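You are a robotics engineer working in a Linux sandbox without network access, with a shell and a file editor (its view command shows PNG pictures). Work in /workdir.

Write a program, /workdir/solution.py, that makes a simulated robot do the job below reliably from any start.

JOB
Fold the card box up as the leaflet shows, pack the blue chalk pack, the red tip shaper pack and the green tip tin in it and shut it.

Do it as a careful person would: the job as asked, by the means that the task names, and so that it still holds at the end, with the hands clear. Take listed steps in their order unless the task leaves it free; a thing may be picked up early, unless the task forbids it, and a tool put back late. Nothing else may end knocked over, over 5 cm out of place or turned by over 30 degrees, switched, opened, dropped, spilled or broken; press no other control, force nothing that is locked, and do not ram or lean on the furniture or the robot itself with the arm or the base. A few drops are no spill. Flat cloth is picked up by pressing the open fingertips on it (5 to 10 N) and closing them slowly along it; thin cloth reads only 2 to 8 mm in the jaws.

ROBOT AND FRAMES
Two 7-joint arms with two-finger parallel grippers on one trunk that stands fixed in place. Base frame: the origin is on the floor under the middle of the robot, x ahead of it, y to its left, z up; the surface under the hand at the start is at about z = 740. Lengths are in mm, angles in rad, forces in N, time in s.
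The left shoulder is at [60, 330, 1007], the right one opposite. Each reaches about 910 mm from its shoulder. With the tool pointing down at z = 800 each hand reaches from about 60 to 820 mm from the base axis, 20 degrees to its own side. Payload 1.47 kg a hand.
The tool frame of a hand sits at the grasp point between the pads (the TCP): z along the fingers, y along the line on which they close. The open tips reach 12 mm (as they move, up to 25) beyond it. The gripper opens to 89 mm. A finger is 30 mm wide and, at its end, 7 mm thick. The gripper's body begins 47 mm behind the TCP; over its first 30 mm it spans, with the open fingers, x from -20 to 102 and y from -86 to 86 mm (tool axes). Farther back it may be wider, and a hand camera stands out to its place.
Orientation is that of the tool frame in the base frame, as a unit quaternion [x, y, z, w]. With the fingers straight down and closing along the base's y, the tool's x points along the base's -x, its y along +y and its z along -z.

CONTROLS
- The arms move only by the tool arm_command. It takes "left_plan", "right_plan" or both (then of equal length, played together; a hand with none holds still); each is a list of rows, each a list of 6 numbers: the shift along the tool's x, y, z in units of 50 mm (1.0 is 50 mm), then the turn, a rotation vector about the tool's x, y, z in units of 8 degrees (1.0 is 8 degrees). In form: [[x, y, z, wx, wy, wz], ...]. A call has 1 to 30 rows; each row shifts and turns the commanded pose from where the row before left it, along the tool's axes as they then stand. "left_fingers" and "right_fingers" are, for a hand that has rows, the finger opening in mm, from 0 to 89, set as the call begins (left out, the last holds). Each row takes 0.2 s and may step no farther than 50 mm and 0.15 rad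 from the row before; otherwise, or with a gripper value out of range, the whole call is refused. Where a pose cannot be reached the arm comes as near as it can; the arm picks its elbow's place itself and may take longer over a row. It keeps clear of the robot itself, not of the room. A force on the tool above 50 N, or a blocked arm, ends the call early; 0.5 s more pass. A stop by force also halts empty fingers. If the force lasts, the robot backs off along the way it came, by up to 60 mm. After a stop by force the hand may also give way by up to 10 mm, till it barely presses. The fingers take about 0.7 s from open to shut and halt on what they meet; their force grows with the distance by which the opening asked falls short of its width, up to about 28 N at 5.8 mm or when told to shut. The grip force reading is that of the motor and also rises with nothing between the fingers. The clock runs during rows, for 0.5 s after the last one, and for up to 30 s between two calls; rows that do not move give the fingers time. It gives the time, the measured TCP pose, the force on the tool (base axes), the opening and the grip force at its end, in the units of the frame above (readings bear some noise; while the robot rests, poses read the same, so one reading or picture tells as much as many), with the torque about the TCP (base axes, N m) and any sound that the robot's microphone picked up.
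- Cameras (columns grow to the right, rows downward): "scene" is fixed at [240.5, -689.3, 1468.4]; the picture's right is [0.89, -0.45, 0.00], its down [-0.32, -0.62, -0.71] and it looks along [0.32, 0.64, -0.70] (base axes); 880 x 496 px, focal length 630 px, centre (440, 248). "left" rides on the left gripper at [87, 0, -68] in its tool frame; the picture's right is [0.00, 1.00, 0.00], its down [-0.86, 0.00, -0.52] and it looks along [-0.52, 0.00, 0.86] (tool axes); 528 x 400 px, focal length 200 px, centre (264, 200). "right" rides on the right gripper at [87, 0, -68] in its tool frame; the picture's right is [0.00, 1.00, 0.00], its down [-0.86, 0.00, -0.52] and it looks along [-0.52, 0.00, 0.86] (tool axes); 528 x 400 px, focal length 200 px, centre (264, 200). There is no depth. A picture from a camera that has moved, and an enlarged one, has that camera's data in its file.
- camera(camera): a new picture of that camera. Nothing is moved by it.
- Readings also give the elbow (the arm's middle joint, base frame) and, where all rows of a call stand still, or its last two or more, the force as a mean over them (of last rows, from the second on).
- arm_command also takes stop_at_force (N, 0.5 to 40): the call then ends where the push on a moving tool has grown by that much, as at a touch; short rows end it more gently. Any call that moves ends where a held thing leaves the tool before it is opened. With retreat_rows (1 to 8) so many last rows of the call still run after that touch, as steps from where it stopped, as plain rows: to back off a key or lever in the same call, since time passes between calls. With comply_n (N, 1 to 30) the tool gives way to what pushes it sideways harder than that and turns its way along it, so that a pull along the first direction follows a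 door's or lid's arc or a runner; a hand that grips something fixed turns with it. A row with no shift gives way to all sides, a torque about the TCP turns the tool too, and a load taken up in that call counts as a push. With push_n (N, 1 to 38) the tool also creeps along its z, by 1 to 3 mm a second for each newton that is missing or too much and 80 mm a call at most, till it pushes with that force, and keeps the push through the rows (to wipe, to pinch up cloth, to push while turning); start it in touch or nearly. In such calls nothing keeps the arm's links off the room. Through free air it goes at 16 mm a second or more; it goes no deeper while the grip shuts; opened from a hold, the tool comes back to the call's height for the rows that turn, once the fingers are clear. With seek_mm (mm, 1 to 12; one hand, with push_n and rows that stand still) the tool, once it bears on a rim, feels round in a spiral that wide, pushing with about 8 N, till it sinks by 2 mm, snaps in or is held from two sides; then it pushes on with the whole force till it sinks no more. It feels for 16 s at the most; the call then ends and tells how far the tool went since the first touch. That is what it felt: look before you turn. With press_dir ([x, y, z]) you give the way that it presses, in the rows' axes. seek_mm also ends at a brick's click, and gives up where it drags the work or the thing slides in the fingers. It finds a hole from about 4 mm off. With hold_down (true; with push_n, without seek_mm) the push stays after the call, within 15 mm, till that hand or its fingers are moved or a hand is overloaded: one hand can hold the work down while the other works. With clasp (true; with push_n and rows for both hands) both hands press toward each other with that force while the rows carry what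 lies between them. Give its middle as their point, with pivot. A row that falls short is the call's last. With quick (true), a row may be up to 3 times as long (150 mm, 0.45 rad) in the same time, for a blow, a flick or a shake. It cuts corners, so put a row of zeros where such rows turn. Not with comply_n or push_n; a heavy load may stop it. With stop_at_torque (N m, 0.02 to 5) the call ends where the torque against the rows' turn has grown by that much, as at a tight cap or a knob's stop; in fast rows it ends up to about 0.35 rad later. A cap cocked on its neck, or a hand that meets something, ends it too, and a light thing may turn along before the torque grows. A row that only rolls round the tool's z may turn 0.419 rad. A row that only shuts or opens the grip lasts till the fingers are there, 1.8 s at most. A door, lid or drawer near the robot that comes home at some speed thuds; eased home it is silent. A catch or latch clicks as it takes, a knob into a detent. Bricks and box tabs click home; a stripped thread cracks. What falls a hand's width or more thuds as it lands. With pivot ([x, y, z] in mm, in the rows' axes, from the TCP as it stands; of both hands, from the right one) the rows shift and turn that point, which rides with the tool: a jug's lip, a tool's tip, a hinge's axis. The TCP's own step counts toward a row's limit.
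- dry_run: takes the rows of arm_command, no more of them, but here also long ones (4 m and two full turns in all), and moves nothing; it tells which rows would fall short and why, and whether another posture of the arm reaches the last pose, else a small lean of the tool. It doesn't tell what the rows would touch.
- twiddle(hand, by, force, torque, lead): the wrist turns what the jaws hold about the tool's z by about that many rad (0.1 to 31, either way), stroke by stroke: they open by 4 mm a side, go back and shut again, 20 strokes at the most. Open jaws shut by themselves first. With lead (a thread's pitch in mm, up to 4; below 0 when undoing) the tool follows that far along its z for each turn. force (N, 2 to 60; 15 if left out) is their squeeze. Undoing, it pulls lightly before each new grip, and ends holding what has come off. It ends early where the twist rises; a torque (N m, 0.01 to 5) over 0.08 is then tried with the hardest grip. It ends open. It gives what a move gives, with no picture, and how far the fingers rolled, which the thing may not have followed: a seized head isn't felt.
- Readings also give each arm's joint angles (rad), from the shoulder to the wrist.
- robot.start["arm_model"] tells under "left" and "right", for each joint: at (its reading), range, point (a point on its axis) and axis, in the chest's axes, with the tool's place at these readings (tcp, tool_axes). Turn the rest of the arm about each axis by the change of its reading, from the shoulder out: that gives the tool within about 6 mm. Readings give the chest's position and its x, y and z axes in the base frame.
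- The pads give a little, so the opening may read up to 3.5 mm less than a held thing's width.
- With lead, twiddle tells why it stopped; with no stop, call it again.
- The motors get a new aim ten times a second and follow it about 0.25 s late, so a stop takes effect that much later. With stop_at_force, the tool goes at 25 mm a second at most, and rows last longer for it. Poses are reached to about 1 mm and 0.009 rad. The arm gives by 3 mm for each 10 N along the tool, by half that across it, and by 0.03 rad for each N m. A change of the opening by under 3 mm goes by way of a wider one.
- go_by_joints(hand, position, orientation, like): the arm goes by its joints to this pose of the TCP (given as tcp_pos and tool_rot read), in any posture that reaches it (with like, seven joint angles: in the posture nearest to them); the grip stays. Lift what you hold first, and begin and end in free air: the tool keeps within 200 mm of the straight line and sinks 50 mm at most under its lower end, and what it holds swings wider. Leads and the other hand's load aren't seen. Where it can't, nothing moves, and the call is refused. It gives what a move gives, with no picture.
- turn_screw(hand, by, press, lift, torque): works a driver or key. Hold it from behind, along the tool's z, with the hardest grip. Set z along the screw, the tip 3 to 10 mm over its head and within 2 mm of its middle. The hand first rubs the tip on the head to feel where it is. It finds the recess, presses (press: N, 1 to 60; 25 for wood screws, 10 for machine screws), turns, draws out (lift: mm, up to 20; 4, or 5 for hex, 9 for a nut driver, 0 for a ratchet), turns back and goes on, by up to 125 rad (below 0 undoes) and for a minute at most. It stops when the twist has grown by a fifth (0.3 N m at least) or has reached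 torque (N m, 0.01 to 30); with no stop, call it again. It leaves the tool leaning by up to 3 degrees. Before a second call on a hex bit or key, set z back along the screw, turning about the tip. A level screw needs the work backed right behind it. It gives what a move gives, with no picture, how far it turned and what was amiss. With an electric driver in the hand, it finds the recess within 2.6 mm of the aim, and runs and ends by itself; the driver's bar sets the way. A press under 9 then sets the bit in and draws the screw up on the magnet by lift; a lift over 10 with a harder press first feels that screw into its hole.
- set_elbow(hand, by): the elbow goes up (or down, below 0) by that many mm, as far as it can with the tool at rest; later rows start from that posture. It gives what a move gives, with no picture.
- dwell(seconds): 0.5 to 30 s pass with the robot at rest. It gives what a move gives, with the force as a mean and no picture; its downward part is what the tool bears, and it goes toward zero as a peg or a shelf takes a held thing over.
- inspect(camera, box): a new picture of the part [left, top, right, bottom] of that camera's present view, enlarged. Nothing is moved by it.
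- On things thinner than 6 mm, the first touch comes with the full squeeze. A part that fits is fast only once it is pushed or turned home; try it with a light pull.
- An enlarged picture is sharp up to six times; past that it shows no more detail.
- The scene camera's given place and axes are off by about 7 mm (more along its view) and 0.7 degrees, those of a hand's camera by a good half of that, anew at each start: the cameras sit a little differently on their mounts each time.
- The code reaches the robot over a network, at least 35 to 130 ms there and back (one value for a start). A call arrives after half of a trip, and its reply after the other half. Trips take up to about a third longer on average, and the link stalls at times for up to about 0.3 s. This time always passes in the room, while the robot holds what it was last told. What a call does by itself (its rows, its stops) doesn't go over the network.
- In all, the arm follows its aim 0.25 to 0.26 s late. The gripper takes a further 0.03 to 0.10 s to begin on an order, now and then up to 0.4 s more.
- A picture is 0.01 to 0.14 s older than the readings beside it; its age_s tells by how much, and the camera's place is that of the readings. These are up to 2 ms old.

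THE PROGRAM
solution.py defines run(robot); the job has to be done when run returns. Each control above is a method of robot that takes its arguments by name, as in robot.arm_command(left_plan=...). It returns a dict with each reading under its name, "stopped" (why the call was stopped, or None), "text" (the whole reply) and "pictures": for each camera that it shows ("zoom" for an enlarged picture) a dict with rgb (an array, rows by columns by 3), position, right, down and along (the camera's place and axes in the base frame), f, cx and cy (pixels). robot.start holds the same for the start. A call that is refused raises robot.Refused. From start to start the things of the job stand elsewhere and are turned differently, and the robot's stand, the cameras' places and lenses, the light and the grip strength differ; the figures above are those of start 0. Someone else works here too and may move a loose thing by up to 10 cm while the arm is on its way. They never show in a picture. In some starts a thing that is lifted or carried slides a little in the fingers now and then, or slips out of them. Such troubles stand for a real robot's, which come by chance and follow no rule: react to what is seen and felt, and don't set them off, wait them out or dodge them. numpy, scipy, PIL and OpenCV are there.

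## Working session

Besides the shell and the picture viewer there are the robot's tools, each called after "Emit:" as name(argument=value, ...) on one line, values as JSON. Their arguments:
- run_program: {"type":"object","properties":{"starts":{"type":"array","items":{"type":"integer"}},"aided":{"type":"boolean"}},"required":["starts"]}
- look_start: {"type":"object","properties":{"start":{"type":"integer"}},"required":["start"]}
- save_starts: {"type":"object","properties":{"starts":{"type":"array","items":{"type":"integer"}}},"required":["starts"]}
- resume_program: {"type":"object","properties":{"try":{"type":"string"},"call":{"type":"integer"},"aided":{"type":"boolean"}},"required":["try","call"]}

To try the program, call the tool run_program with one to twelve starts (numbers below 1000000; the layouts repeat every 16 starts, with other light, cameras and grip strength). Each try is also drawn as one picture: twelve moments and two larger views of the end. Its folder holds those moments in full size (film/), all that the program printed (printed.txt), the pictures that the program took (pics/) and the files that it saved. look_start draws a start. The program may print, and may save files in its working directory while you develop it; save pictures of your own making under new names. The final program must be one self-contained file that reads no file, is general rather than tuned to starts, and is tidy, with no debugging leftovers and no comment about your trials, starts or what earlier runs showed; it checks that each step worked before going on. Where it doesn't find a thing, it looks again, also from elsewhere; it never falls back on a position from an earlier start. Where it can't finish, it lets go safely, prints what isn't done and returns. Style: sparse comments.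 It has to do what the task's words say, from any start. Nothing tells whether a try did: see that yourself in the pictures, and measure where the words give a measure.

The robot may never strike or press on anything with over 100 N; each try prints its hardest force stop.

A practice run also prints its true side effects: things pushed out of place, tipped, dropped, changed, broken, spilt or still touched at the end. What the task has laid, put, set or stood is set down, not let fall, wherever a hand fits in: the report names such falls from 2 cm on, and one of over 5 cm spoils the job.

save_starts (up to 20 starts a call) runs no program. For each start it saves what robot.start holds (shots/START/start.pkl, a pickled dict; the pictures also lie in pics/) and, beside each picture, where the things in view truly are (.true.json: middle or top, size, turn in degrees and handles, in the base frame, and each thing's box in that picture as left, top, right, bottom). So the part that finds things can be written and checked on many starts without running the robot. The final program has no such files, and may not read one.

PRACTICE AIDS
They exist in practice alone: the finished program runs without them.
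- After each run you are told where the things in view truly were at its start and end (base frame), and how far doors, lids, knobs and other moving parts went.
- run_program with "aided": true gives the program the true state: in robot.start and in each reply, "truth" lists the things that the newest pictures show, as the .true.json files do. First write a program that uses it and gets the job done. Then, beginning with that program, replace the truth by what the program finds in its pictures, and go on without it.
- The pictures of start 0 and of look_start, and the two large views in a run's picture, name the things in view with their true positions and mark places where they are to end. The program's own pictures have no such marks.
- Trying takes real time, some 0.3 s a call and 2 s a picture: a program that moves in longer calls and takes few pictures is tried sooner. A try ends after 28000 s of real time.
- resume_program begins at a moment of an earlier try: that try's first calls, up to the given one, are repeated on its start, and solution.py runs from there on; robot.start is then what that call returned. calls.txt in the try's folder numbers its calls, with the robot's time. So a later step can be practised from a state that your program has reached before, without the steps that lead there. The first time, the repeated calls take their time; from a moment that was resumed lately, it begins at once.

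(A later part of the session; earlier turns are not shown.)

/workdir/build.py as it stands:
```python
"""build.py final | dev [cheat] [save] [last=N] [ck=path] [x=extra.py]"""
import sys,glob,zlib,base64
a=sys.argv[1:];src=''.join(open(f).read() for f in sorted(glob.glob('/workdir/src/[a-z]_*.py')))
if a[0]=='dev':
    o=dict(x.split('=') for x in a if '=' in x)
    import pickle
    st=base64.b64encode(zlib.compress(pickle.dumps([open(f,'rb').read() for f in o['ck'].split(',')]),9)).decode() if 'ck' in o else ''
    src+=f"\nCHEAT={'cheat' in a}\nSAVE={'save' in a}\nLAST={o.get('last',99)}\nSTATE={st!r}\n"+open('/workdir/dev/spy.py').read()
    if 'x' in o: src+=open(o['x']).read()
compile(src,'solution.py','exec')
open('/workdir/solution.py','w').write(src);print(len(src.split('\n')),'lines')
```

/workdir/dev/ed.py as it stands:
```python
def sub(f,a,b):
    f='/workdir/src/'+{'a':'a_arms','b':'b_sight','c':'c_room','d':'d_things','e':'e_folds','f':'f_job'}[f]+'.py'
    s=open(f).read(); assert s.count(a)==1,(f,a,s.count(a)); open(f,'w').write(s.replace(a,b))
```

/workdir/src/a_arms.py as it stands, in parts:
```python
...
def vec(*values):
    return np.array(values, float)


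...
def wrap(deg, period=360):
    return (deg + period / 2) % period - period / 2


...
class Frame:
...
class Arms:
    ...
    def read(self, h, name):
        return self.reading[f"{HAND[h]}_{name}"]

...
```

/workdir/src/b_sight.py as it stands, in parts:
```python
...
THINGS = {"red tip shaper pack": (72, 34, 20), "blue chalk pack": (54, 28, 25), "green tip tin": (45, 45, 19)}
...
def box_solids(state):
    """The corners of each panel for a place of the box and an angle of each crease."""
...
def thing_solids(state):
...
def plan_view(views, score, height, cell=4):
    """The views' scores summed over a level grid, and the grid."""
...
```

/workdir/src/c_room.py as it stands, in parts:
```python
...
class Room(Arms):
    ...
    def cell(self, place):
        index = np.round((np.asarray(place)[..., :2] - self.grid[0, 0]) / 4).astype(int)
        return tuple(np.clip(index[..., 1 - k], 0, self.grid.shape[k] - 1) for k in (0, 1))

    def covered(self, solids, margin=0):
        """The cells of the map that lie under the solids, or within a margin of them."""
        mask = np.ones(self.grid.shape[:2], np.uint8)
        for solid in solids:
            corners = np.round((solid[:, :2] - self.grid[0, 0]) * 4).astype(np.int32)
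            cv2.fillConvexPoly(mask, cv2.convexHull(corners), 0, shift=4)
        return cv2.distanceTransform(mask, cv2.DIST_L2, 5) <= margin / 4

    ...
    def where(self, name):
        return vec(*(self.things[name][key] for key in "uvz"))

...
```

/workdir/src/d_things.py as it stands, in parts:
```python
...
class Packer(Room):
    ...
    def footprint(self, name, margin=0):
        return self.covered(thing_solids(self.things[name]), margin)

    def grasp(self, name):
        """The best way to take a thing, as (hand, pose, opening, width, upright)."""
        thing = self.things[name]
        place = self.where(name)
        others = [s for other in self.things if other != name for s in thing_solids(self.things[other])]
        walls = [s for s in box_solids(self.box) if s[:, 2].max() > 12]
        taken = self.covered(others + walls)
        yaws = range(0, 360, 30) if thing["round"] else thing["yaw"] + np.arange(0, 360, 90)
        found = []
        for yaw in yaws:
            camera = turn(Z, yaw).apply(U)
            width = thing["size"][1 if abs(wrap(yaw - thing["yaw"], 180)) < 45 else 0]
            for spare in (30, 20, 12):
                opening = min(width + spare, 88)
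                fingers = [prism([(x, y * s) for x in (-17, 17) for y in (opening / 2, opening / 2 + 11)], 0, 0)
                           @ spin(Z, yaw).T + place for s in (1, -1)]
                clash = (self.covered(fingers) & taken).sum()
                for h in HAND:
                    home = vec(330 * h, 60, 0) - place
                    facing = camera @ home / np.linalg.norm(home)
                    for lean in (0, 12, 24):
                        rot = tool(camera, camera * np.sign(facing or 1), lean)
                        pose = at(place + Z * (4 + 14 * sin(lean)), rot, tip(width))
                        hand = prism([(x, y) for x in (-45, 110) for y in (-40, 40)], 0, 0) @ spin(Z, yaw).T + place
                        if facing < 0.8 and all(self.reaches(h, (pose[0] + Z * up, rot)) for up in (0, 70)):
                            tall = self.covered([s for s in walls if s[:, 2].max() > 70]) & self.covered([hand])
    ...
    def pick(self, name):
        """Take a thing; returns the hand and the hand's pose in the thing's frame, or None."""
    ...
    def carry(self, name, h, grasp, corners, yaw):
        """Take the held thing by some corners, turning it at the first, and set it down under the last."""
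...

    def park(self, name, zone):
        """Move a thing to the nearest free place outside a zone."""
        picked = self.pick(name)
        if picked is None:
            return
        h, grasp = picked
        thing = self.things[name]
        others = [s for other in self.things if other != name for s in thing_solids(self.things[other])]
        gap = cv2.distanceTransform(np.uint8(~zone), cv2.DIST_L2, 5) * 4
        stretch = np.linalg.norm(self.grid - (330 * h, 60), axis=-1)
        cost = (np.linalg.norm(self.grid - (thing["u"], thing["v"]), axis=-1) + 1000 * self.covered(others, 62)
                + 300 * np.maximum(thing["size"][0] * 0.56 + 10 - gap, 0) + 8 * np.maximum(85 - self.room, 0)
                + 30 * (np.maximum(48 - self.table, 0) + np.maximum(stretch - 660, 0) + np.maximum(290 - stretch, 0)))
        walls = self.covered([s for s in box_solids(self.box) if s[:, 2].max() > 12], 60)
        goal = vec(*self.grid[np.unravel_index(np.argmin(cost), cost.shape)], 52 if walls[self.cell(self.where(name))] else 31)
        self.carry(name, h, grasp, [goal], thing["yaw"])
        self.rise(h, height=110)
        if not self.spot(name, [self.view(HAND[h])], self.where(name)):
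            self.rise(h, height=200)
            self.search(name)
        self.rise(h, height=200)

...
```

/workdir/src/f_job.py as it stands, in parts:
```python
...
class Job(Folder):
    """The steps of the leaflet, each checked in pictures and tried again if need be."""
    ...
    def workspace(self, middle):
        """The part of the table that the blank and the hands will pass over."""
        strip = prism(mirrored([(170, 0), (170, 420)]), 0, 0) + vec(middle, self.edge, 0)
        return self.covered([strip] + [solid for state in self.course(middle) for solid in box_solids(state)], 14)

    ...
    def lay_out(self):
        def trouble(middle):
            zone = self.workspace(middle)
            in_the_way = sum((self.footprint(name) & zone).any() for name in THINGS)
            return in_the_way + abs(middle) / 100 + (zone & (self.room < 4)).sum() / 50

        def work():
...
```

View /workdir/view/t.png

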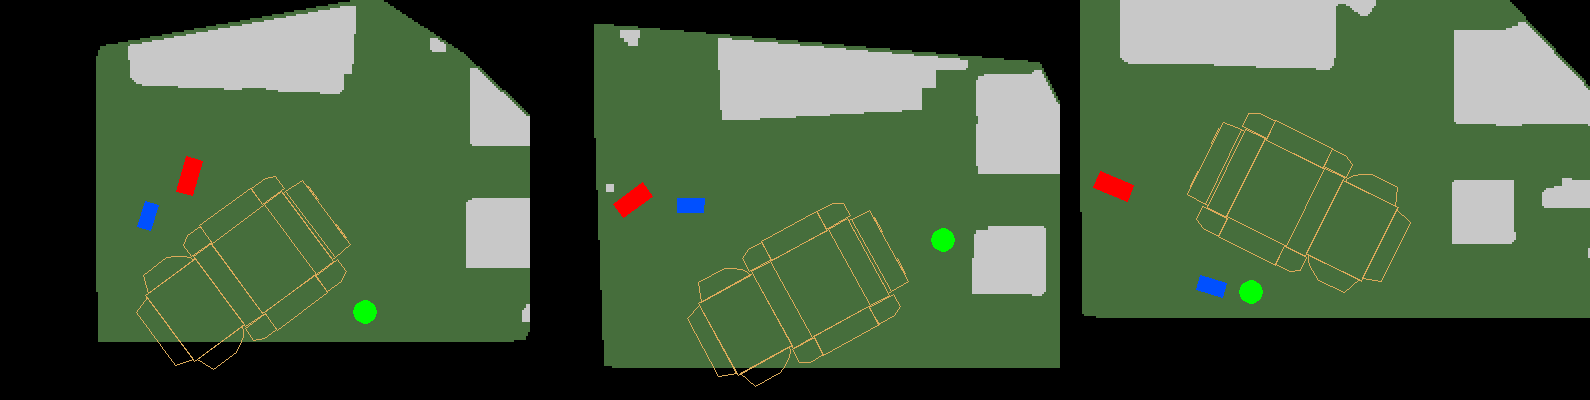

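```bash
cd /workdir; cat > dev/e50.py <<'EOF'
exec(open('dev/ed.py').read())
sub('d','''        taken = self.covered(others + walls)
''','''        foreign = self.room < 6
        taken = self.covered(others + walls) | foreign
''')
sub('d','''                clash = (self.covered(fingers) & taken).sum()
''','''                clash = (self.covered(fingers) & taken).sum() + (self.covered(fingers, 30) & foreign).sum() / 10
''')
sub('d','''    def park(self, name, zone):
        """Move a thing to the nearest free place outside a zone."""
        picked = self.pick(name)
        if picked is None:
            return
        h, grasp = picked
        thing = self.things[name]
        others = [s for other in self.things if other != name for s in thing_solids(self.things[other])]
        gap = cv2.distanceTransform(np.uint8(~zone), cv2.DIST_L2, 5) * 4
        stretch = np.linalg.norm(self.grid - (330 * h, 60), axis=-1)
        cost = (np.linalg.norm(self.grid - (thing["u"], thing["v"]), axis=-1) + 1000 * self.covered(others, 62)
                + 300 * np.maximum(thing["size"][0] * 0.56 + 10 - gap, 0) + 8 * np.maximum(85 - self.room, 0)
                + 30 * (np.maximum(48 - self.table, 0) + np.maximum(stretch - 660, 0) + np.maximum(290 - stretch, 0)))
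        walls = self.covered([s for s in box_solids(self.box) if s[:, 2].max() > 12], 60)
        goal = vec(*self.grid[np.unravel_index(np.argmin(cost), cost.shape)], 52 if walls[self.cell(self.where(name))] else 31)
        self.carry(name, h, grasp, [goal], thing["yaw"])
''','''    def berth(self, name, h, zone):
        """The best free place for a thing outside a zone and wholly on the table, as (cost, place, yaw)."""
        thing = self.things[name]
        outside = cv2.distanceTransform(np.uint8(~zone), cv2.DIST_L2, 5) * 4
        stretch = np.linalg.norm(self.grid - (330 * h, 60), axis=-1)
        effort = (np.linalg.norm(self.grid - (thing["u"], thing["v"]), axis=-1) + 2000 * self.covered(self.others(name), 56)
                  + 8 * np.maximum(85 - self.room, 0) + 30 * (np.maximum(stretch - 660, 0) + np.maximum(290 - stretch, 0)))
        found = []
        for roll in (0, wrap(90 - thing["yaw"], 180)):
            corners = thing_solids(dict(thing, u=48, v=48, yaw=thing["yaw"] + roll))[0][:, :2] / 4
            shape = cv2.fillConvexPoly(np.zeros((25, 25), np.uint8), cv2.convexHull(np.round(corners).astype(np.int32)), 1)
            gap, rim = cv2.erode(outside, shape), cv2.erode(self.table, shape)
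            cost = (effort + 2 * abs(roll) + 60 * np.maximum(12 - gap, 0) + 20 * np.maximum(30 - rim, 0)
                    + 1e4 * (gap < 4) + 1e6 * ((rim < 10) | (self.room < 45)))
            found.append((cost.min(), self.grid[np.unravel_index(np.argmin(cost), cost.shape)], thing["yaw"] + roll))
        return min(found, key=lambda berth: berth[0])

    def park(self, name, zone):
        """Move a thing out of a zone."""
        picked = self.pick(name)
        if picked is None:
            return
        h, grasp = picked
        _, place, yaw = self.berth(name, h, zone)
        walls = self.covered([s for s in box_solids(self.box) if s[:, 2].max() > 12], 60)
        self.carry(name, h, grasp, [vec(*place, 52 if walls[self.cell(self.where(name))] else 31)], yaw)
''')
sub('d','''    def grasp(self, name):
''','''    def others(self, name):
        return [thing_solids(thing)[0] for other, thing in self.things.items() if other != name]

    def grasp(self, name):
''')
sub('d','''        others = [s for other in self.things if other != name for s in thing_solids(self.things[other])]
        walls = [s for s in box_solids(self.box) if s[:, 2].max() > 12]
        foreign = self.room < 6
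        taken = self.covered(others + walls) | foreign
''','''        walls = [s for s in box_solids(self.box) if s[:, 2].max() > 12]
        foreign = self.room < 6
        taken = self.covered(self.others(name) + walls) | foreign
''')
sub('f','''            in_the_way = sum((self.footprint(name) & zone).any() for name in THINGS)
            return in_the_way + abs(middle) / 100 + (zone & (self.room < 4)).sum() / 50
''','''            moves = [1 + self.berth(name, self.grasp(name)[0], zone)[0] / 500
                     for name in THINGS if (self.footprint(name) & zone).any()]
            return sum(moves) + abs(middle) / 100 + (zone & (self.room < 4)).sum() / 50
''')
EOF
python3 dev/e50.py
cat > dev/t20.py <<'EOF'
import sys,pickle,glob,re,time
exec(''.join(open(f).read() for f in sorted(glob.glob('/workdir/src/[a-f]_*.py'))))
ims=[]
for d in sys.argv[1:]:
    f=min(glob.glob(d+'/ck_01_*.pkl'),key=lambda f:int(f.split('_')[-1][:-4]))
    k,n,st=pickle.load(open(f,'rb'));j=Job.__new__(Job);j.__dict__.update(st);j.grid=plan_view([],None,0)[1];j.table=j.table.astype(np.float32);j.room=j.room.astype(np.float32);j.frame=Frame()
    t0=time.time()
    def trouble(middle):
        zone=j.workspace(middle)
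        return sum(1+j.berth(n,j.grasp(n)[0],zone)[0]/500 for n in THINGS if (j.footprint(n)&zone).any())+abs(middle)/100+(zone&(j.room<4)).sum()/50
    tr={m:round(trouble(m),1) for m in range(-40,41,20)};m=min(tr,key=tr.get);zone=j.workspace(m);o=f'{d[5:]} m={m} {list(tr.values())} {time.time()-t0:.1f}s'
    im=np.zeros((260,350,3),np.uint8);im[st['table']>0]=(60,110,70);im[zone]+=30;im[st['room']<1]=(200,200,200)
    P=lambda s:cv2.convexHull(((s[:,:2]+(700,0))/4).astype(np.int32))
    for s in box_solids(st['box']): cv2.polylines(im,[P(s)],True,(90,170,220))
    for nm,c in zip(THINGS,((0,0,255),(255,80,0),(0,255,0))):
        cv2.polylines(im,[P(thing_solids(j.things[nm])[0])],True,c)
        if (j.footprint(nm)&zone).any():
            g=j.grasp(nm);cst,p,y=j.berth(nm,g[0],zone);o+=f" | {nm[:3]} h{g[0]} c{cst:.0f} {p} dy{y-j.things[nm]['yaw']:.0f}"
            j.things[nm]=dict(j.things[nm],u=p[0],v=p[1],yaw=y)
        cv2.fillConvexPoly(im,P(thing_solids(j.things[nm])[0]),c)
    print(o);ims.append(cv2.resize(im[::-1][30:210,60:320],None,fx=1.5,fy=1.5,interpolation=0))
ims+=[ims[0]*0]*(-len(ims)%4)
cv2.imwrite('/workdir/view/t.png',np.vstack([np.hstack(ims[i:i+4]) for i in range(0,len(ims),4)]))
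EOF
python3 dev/t20.py runs/048_* runs/049_* runs/04[3-6]_start{6,7,10} 2>&1 | grep -v '^ ' | head -30; ls runs | grep -E 'start(6|7|10|22|23|26)$'
```

```text
048_start18 m=0 [np.float64(2.9), np.float64(2.5), np.float64(1.2), np.float64(1.4), np.float64(1.6)] 0.8s | blu h-1 c116 [-220.  432.] dy0
048_start19 m=0 [np.float64(1.5), np.float64(1.3), np.float64(1.2), np.float64(1.4), np.float64(1.7)] 1.2s | gre h1 c95 [220. 504.] dy0
048_start20 m=20 [np.float64(3.1), np.float64(2.5), np.float64(2.2), np.float64(1.3), np.float64(2.5)] 1.1s | red h-1 c47 [-208.  708.] dy0
048_start21 m=0 [np.float64(3.1), np.float64(2.9), np.float64(1.2), np.float64(1.3), np.float64(2.6)] 1.0s | red h-1 c123 [-232.  712.] dy0
048_start24 m=40 [np.float64(2.6), np.float64(2.4), np.float64(2.2), np.float64(2.4), np.float64(1.6)] 1.6s | gre h1 c105 [260. 516.] dy0
048_start28 m=0 [np.float64(2.9), np.float64(1.3), np.float64(1.1), np.float64(1.2), np.float64(1.5)] 1.0s | red h-1 c27 [-216.  620.] dy0
049_start16 m=20 [np.float64(17.3), np.float64(5.2), np.float64(3.7), np.float64(3.6), np.float64(3.7)] 2.1s | red h-1 c159 [-188.  688.] dy16 | blu h-1 c58 [-200.  592.] dy0 | gre h1 c18 [308. 416.] dy0
049_start17 m=0 [np.float64(3.1), np.float64(2.8), np.float64(2.6), np.float64(2.7), np.float64(2.9)] 1.7s | blu h-1 c108 [-244.  452.] dy0 | gre h-1 c207 [-252.  528.] dy0
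049_start25 m=0 [np.float64(3.4), np.float64(2.8), np.float64(1.3), np.float64(1.4), np.float64(1.6)] 1.0s | blu h-1 c125 [-220.  556.] dy0
049_start27 m=0 [np.float64(1.4), np.float64(1.2), np.float64(1.1), np.float64(1.3), np.float64(1.5)] 1.0s | gre h1 c32 [220. 672.] dy0
049_start29 m=0 [np.float64(1.5), np.float64(1.4), np.float64(1.2), np.float64(1.4), np.float64(1.7)] 1.3s | gre h1 c96 [220. 536.] dy0
049_start30 m=20 [np.float64(2.6), np.float64(2.4), np.float64(1.1), np.float64(0.2), np.float64(0.4)] 0.6s
049_start31 m=20 [np.float64(3.0), np.float64(2.5), np.float64(2.2), np.float64(1.3), np.float64(1.5)] 0.8s | red h-1 c53 [-204.  488.] dy0
043_start6 m=0 [np.float64(6.2), np.float64(5.3), np.float64(1.7), np.float64(2.9), np.float64(3.1)] 1.1s | red h-1 c375 [-208.  580.] dy-52
043_start7 m=0 [np.float64(5.9), np.float64(3.7), np.float64(2.5), np.float64(2.6), np.float64(2.6)] 1.0s | red h-1 c148 [-208.  636.] dy-46 | blu h-1 c87 [-208.  392.] dy0
043_start10 m=20 [np.float64(2.8), np.float64(2.4), np.float64(2.1), np.float64(0.2), np.float64(0.4)] 0.7s
041_start6
042_start6
042_start7
043_start10
043_start6
043_start7
```

View /workdir/view/t.png

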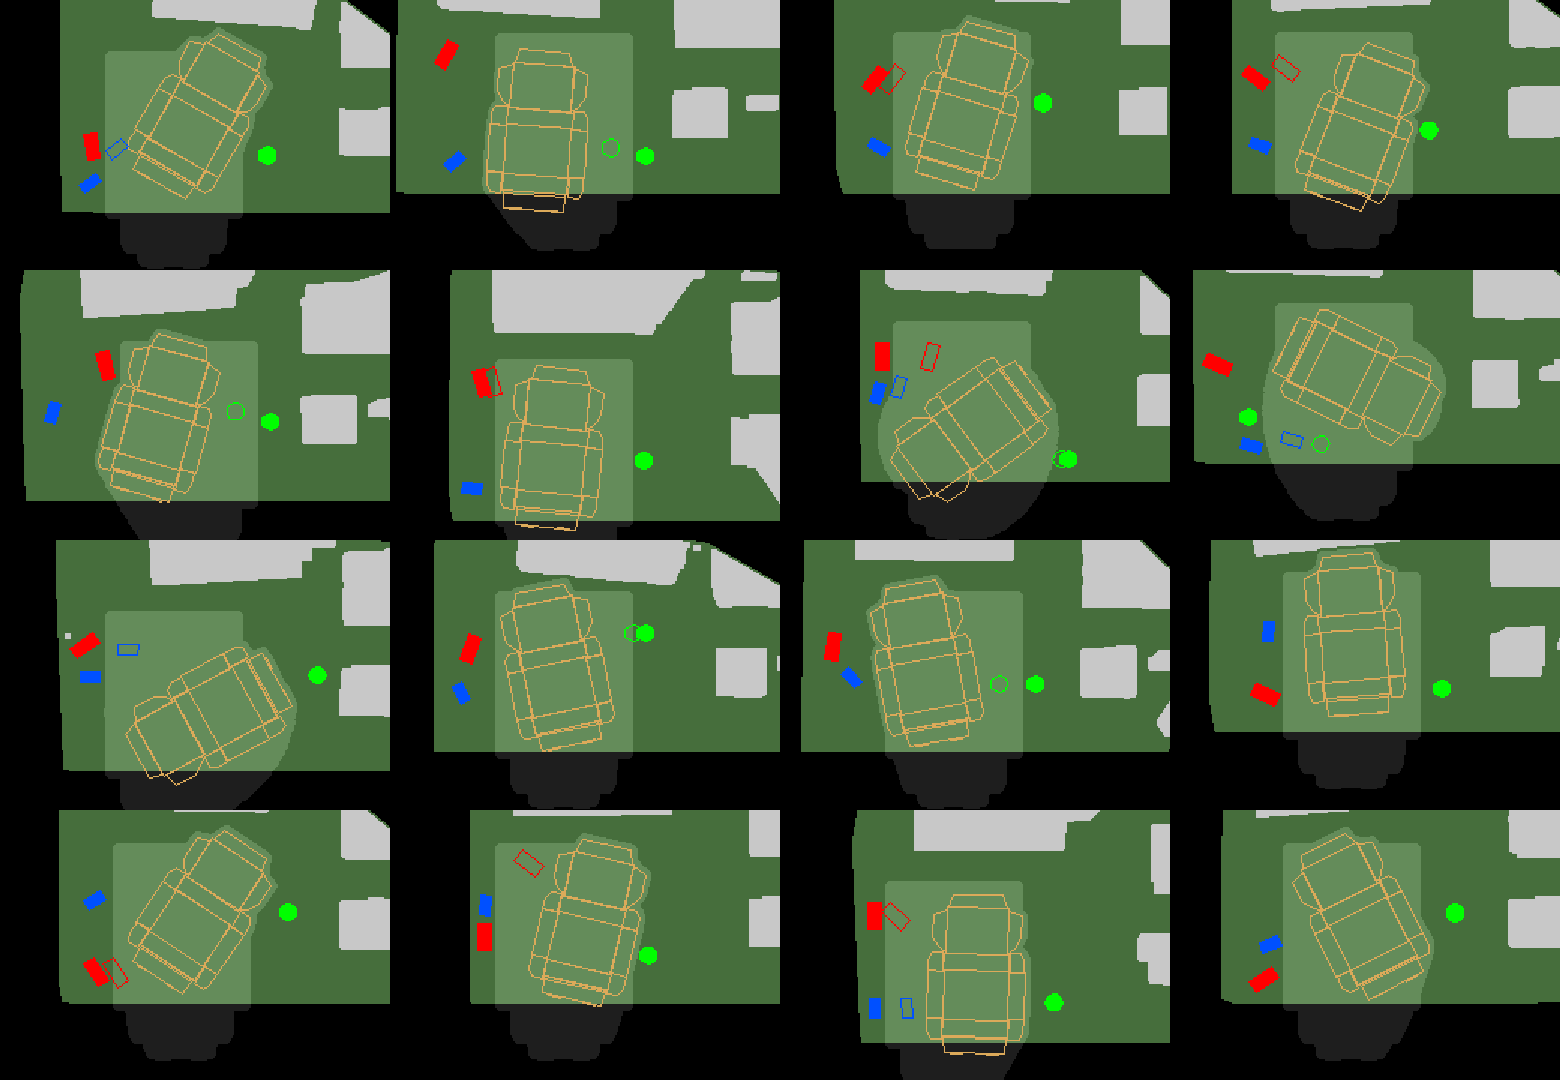

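```bash
cd /workdir; python3 build.py dev save; nproc; df -h /workdir | tail -1
```

```text
1506 lines
2
/dev/vda        252G  4.4G   77G   6% /
```

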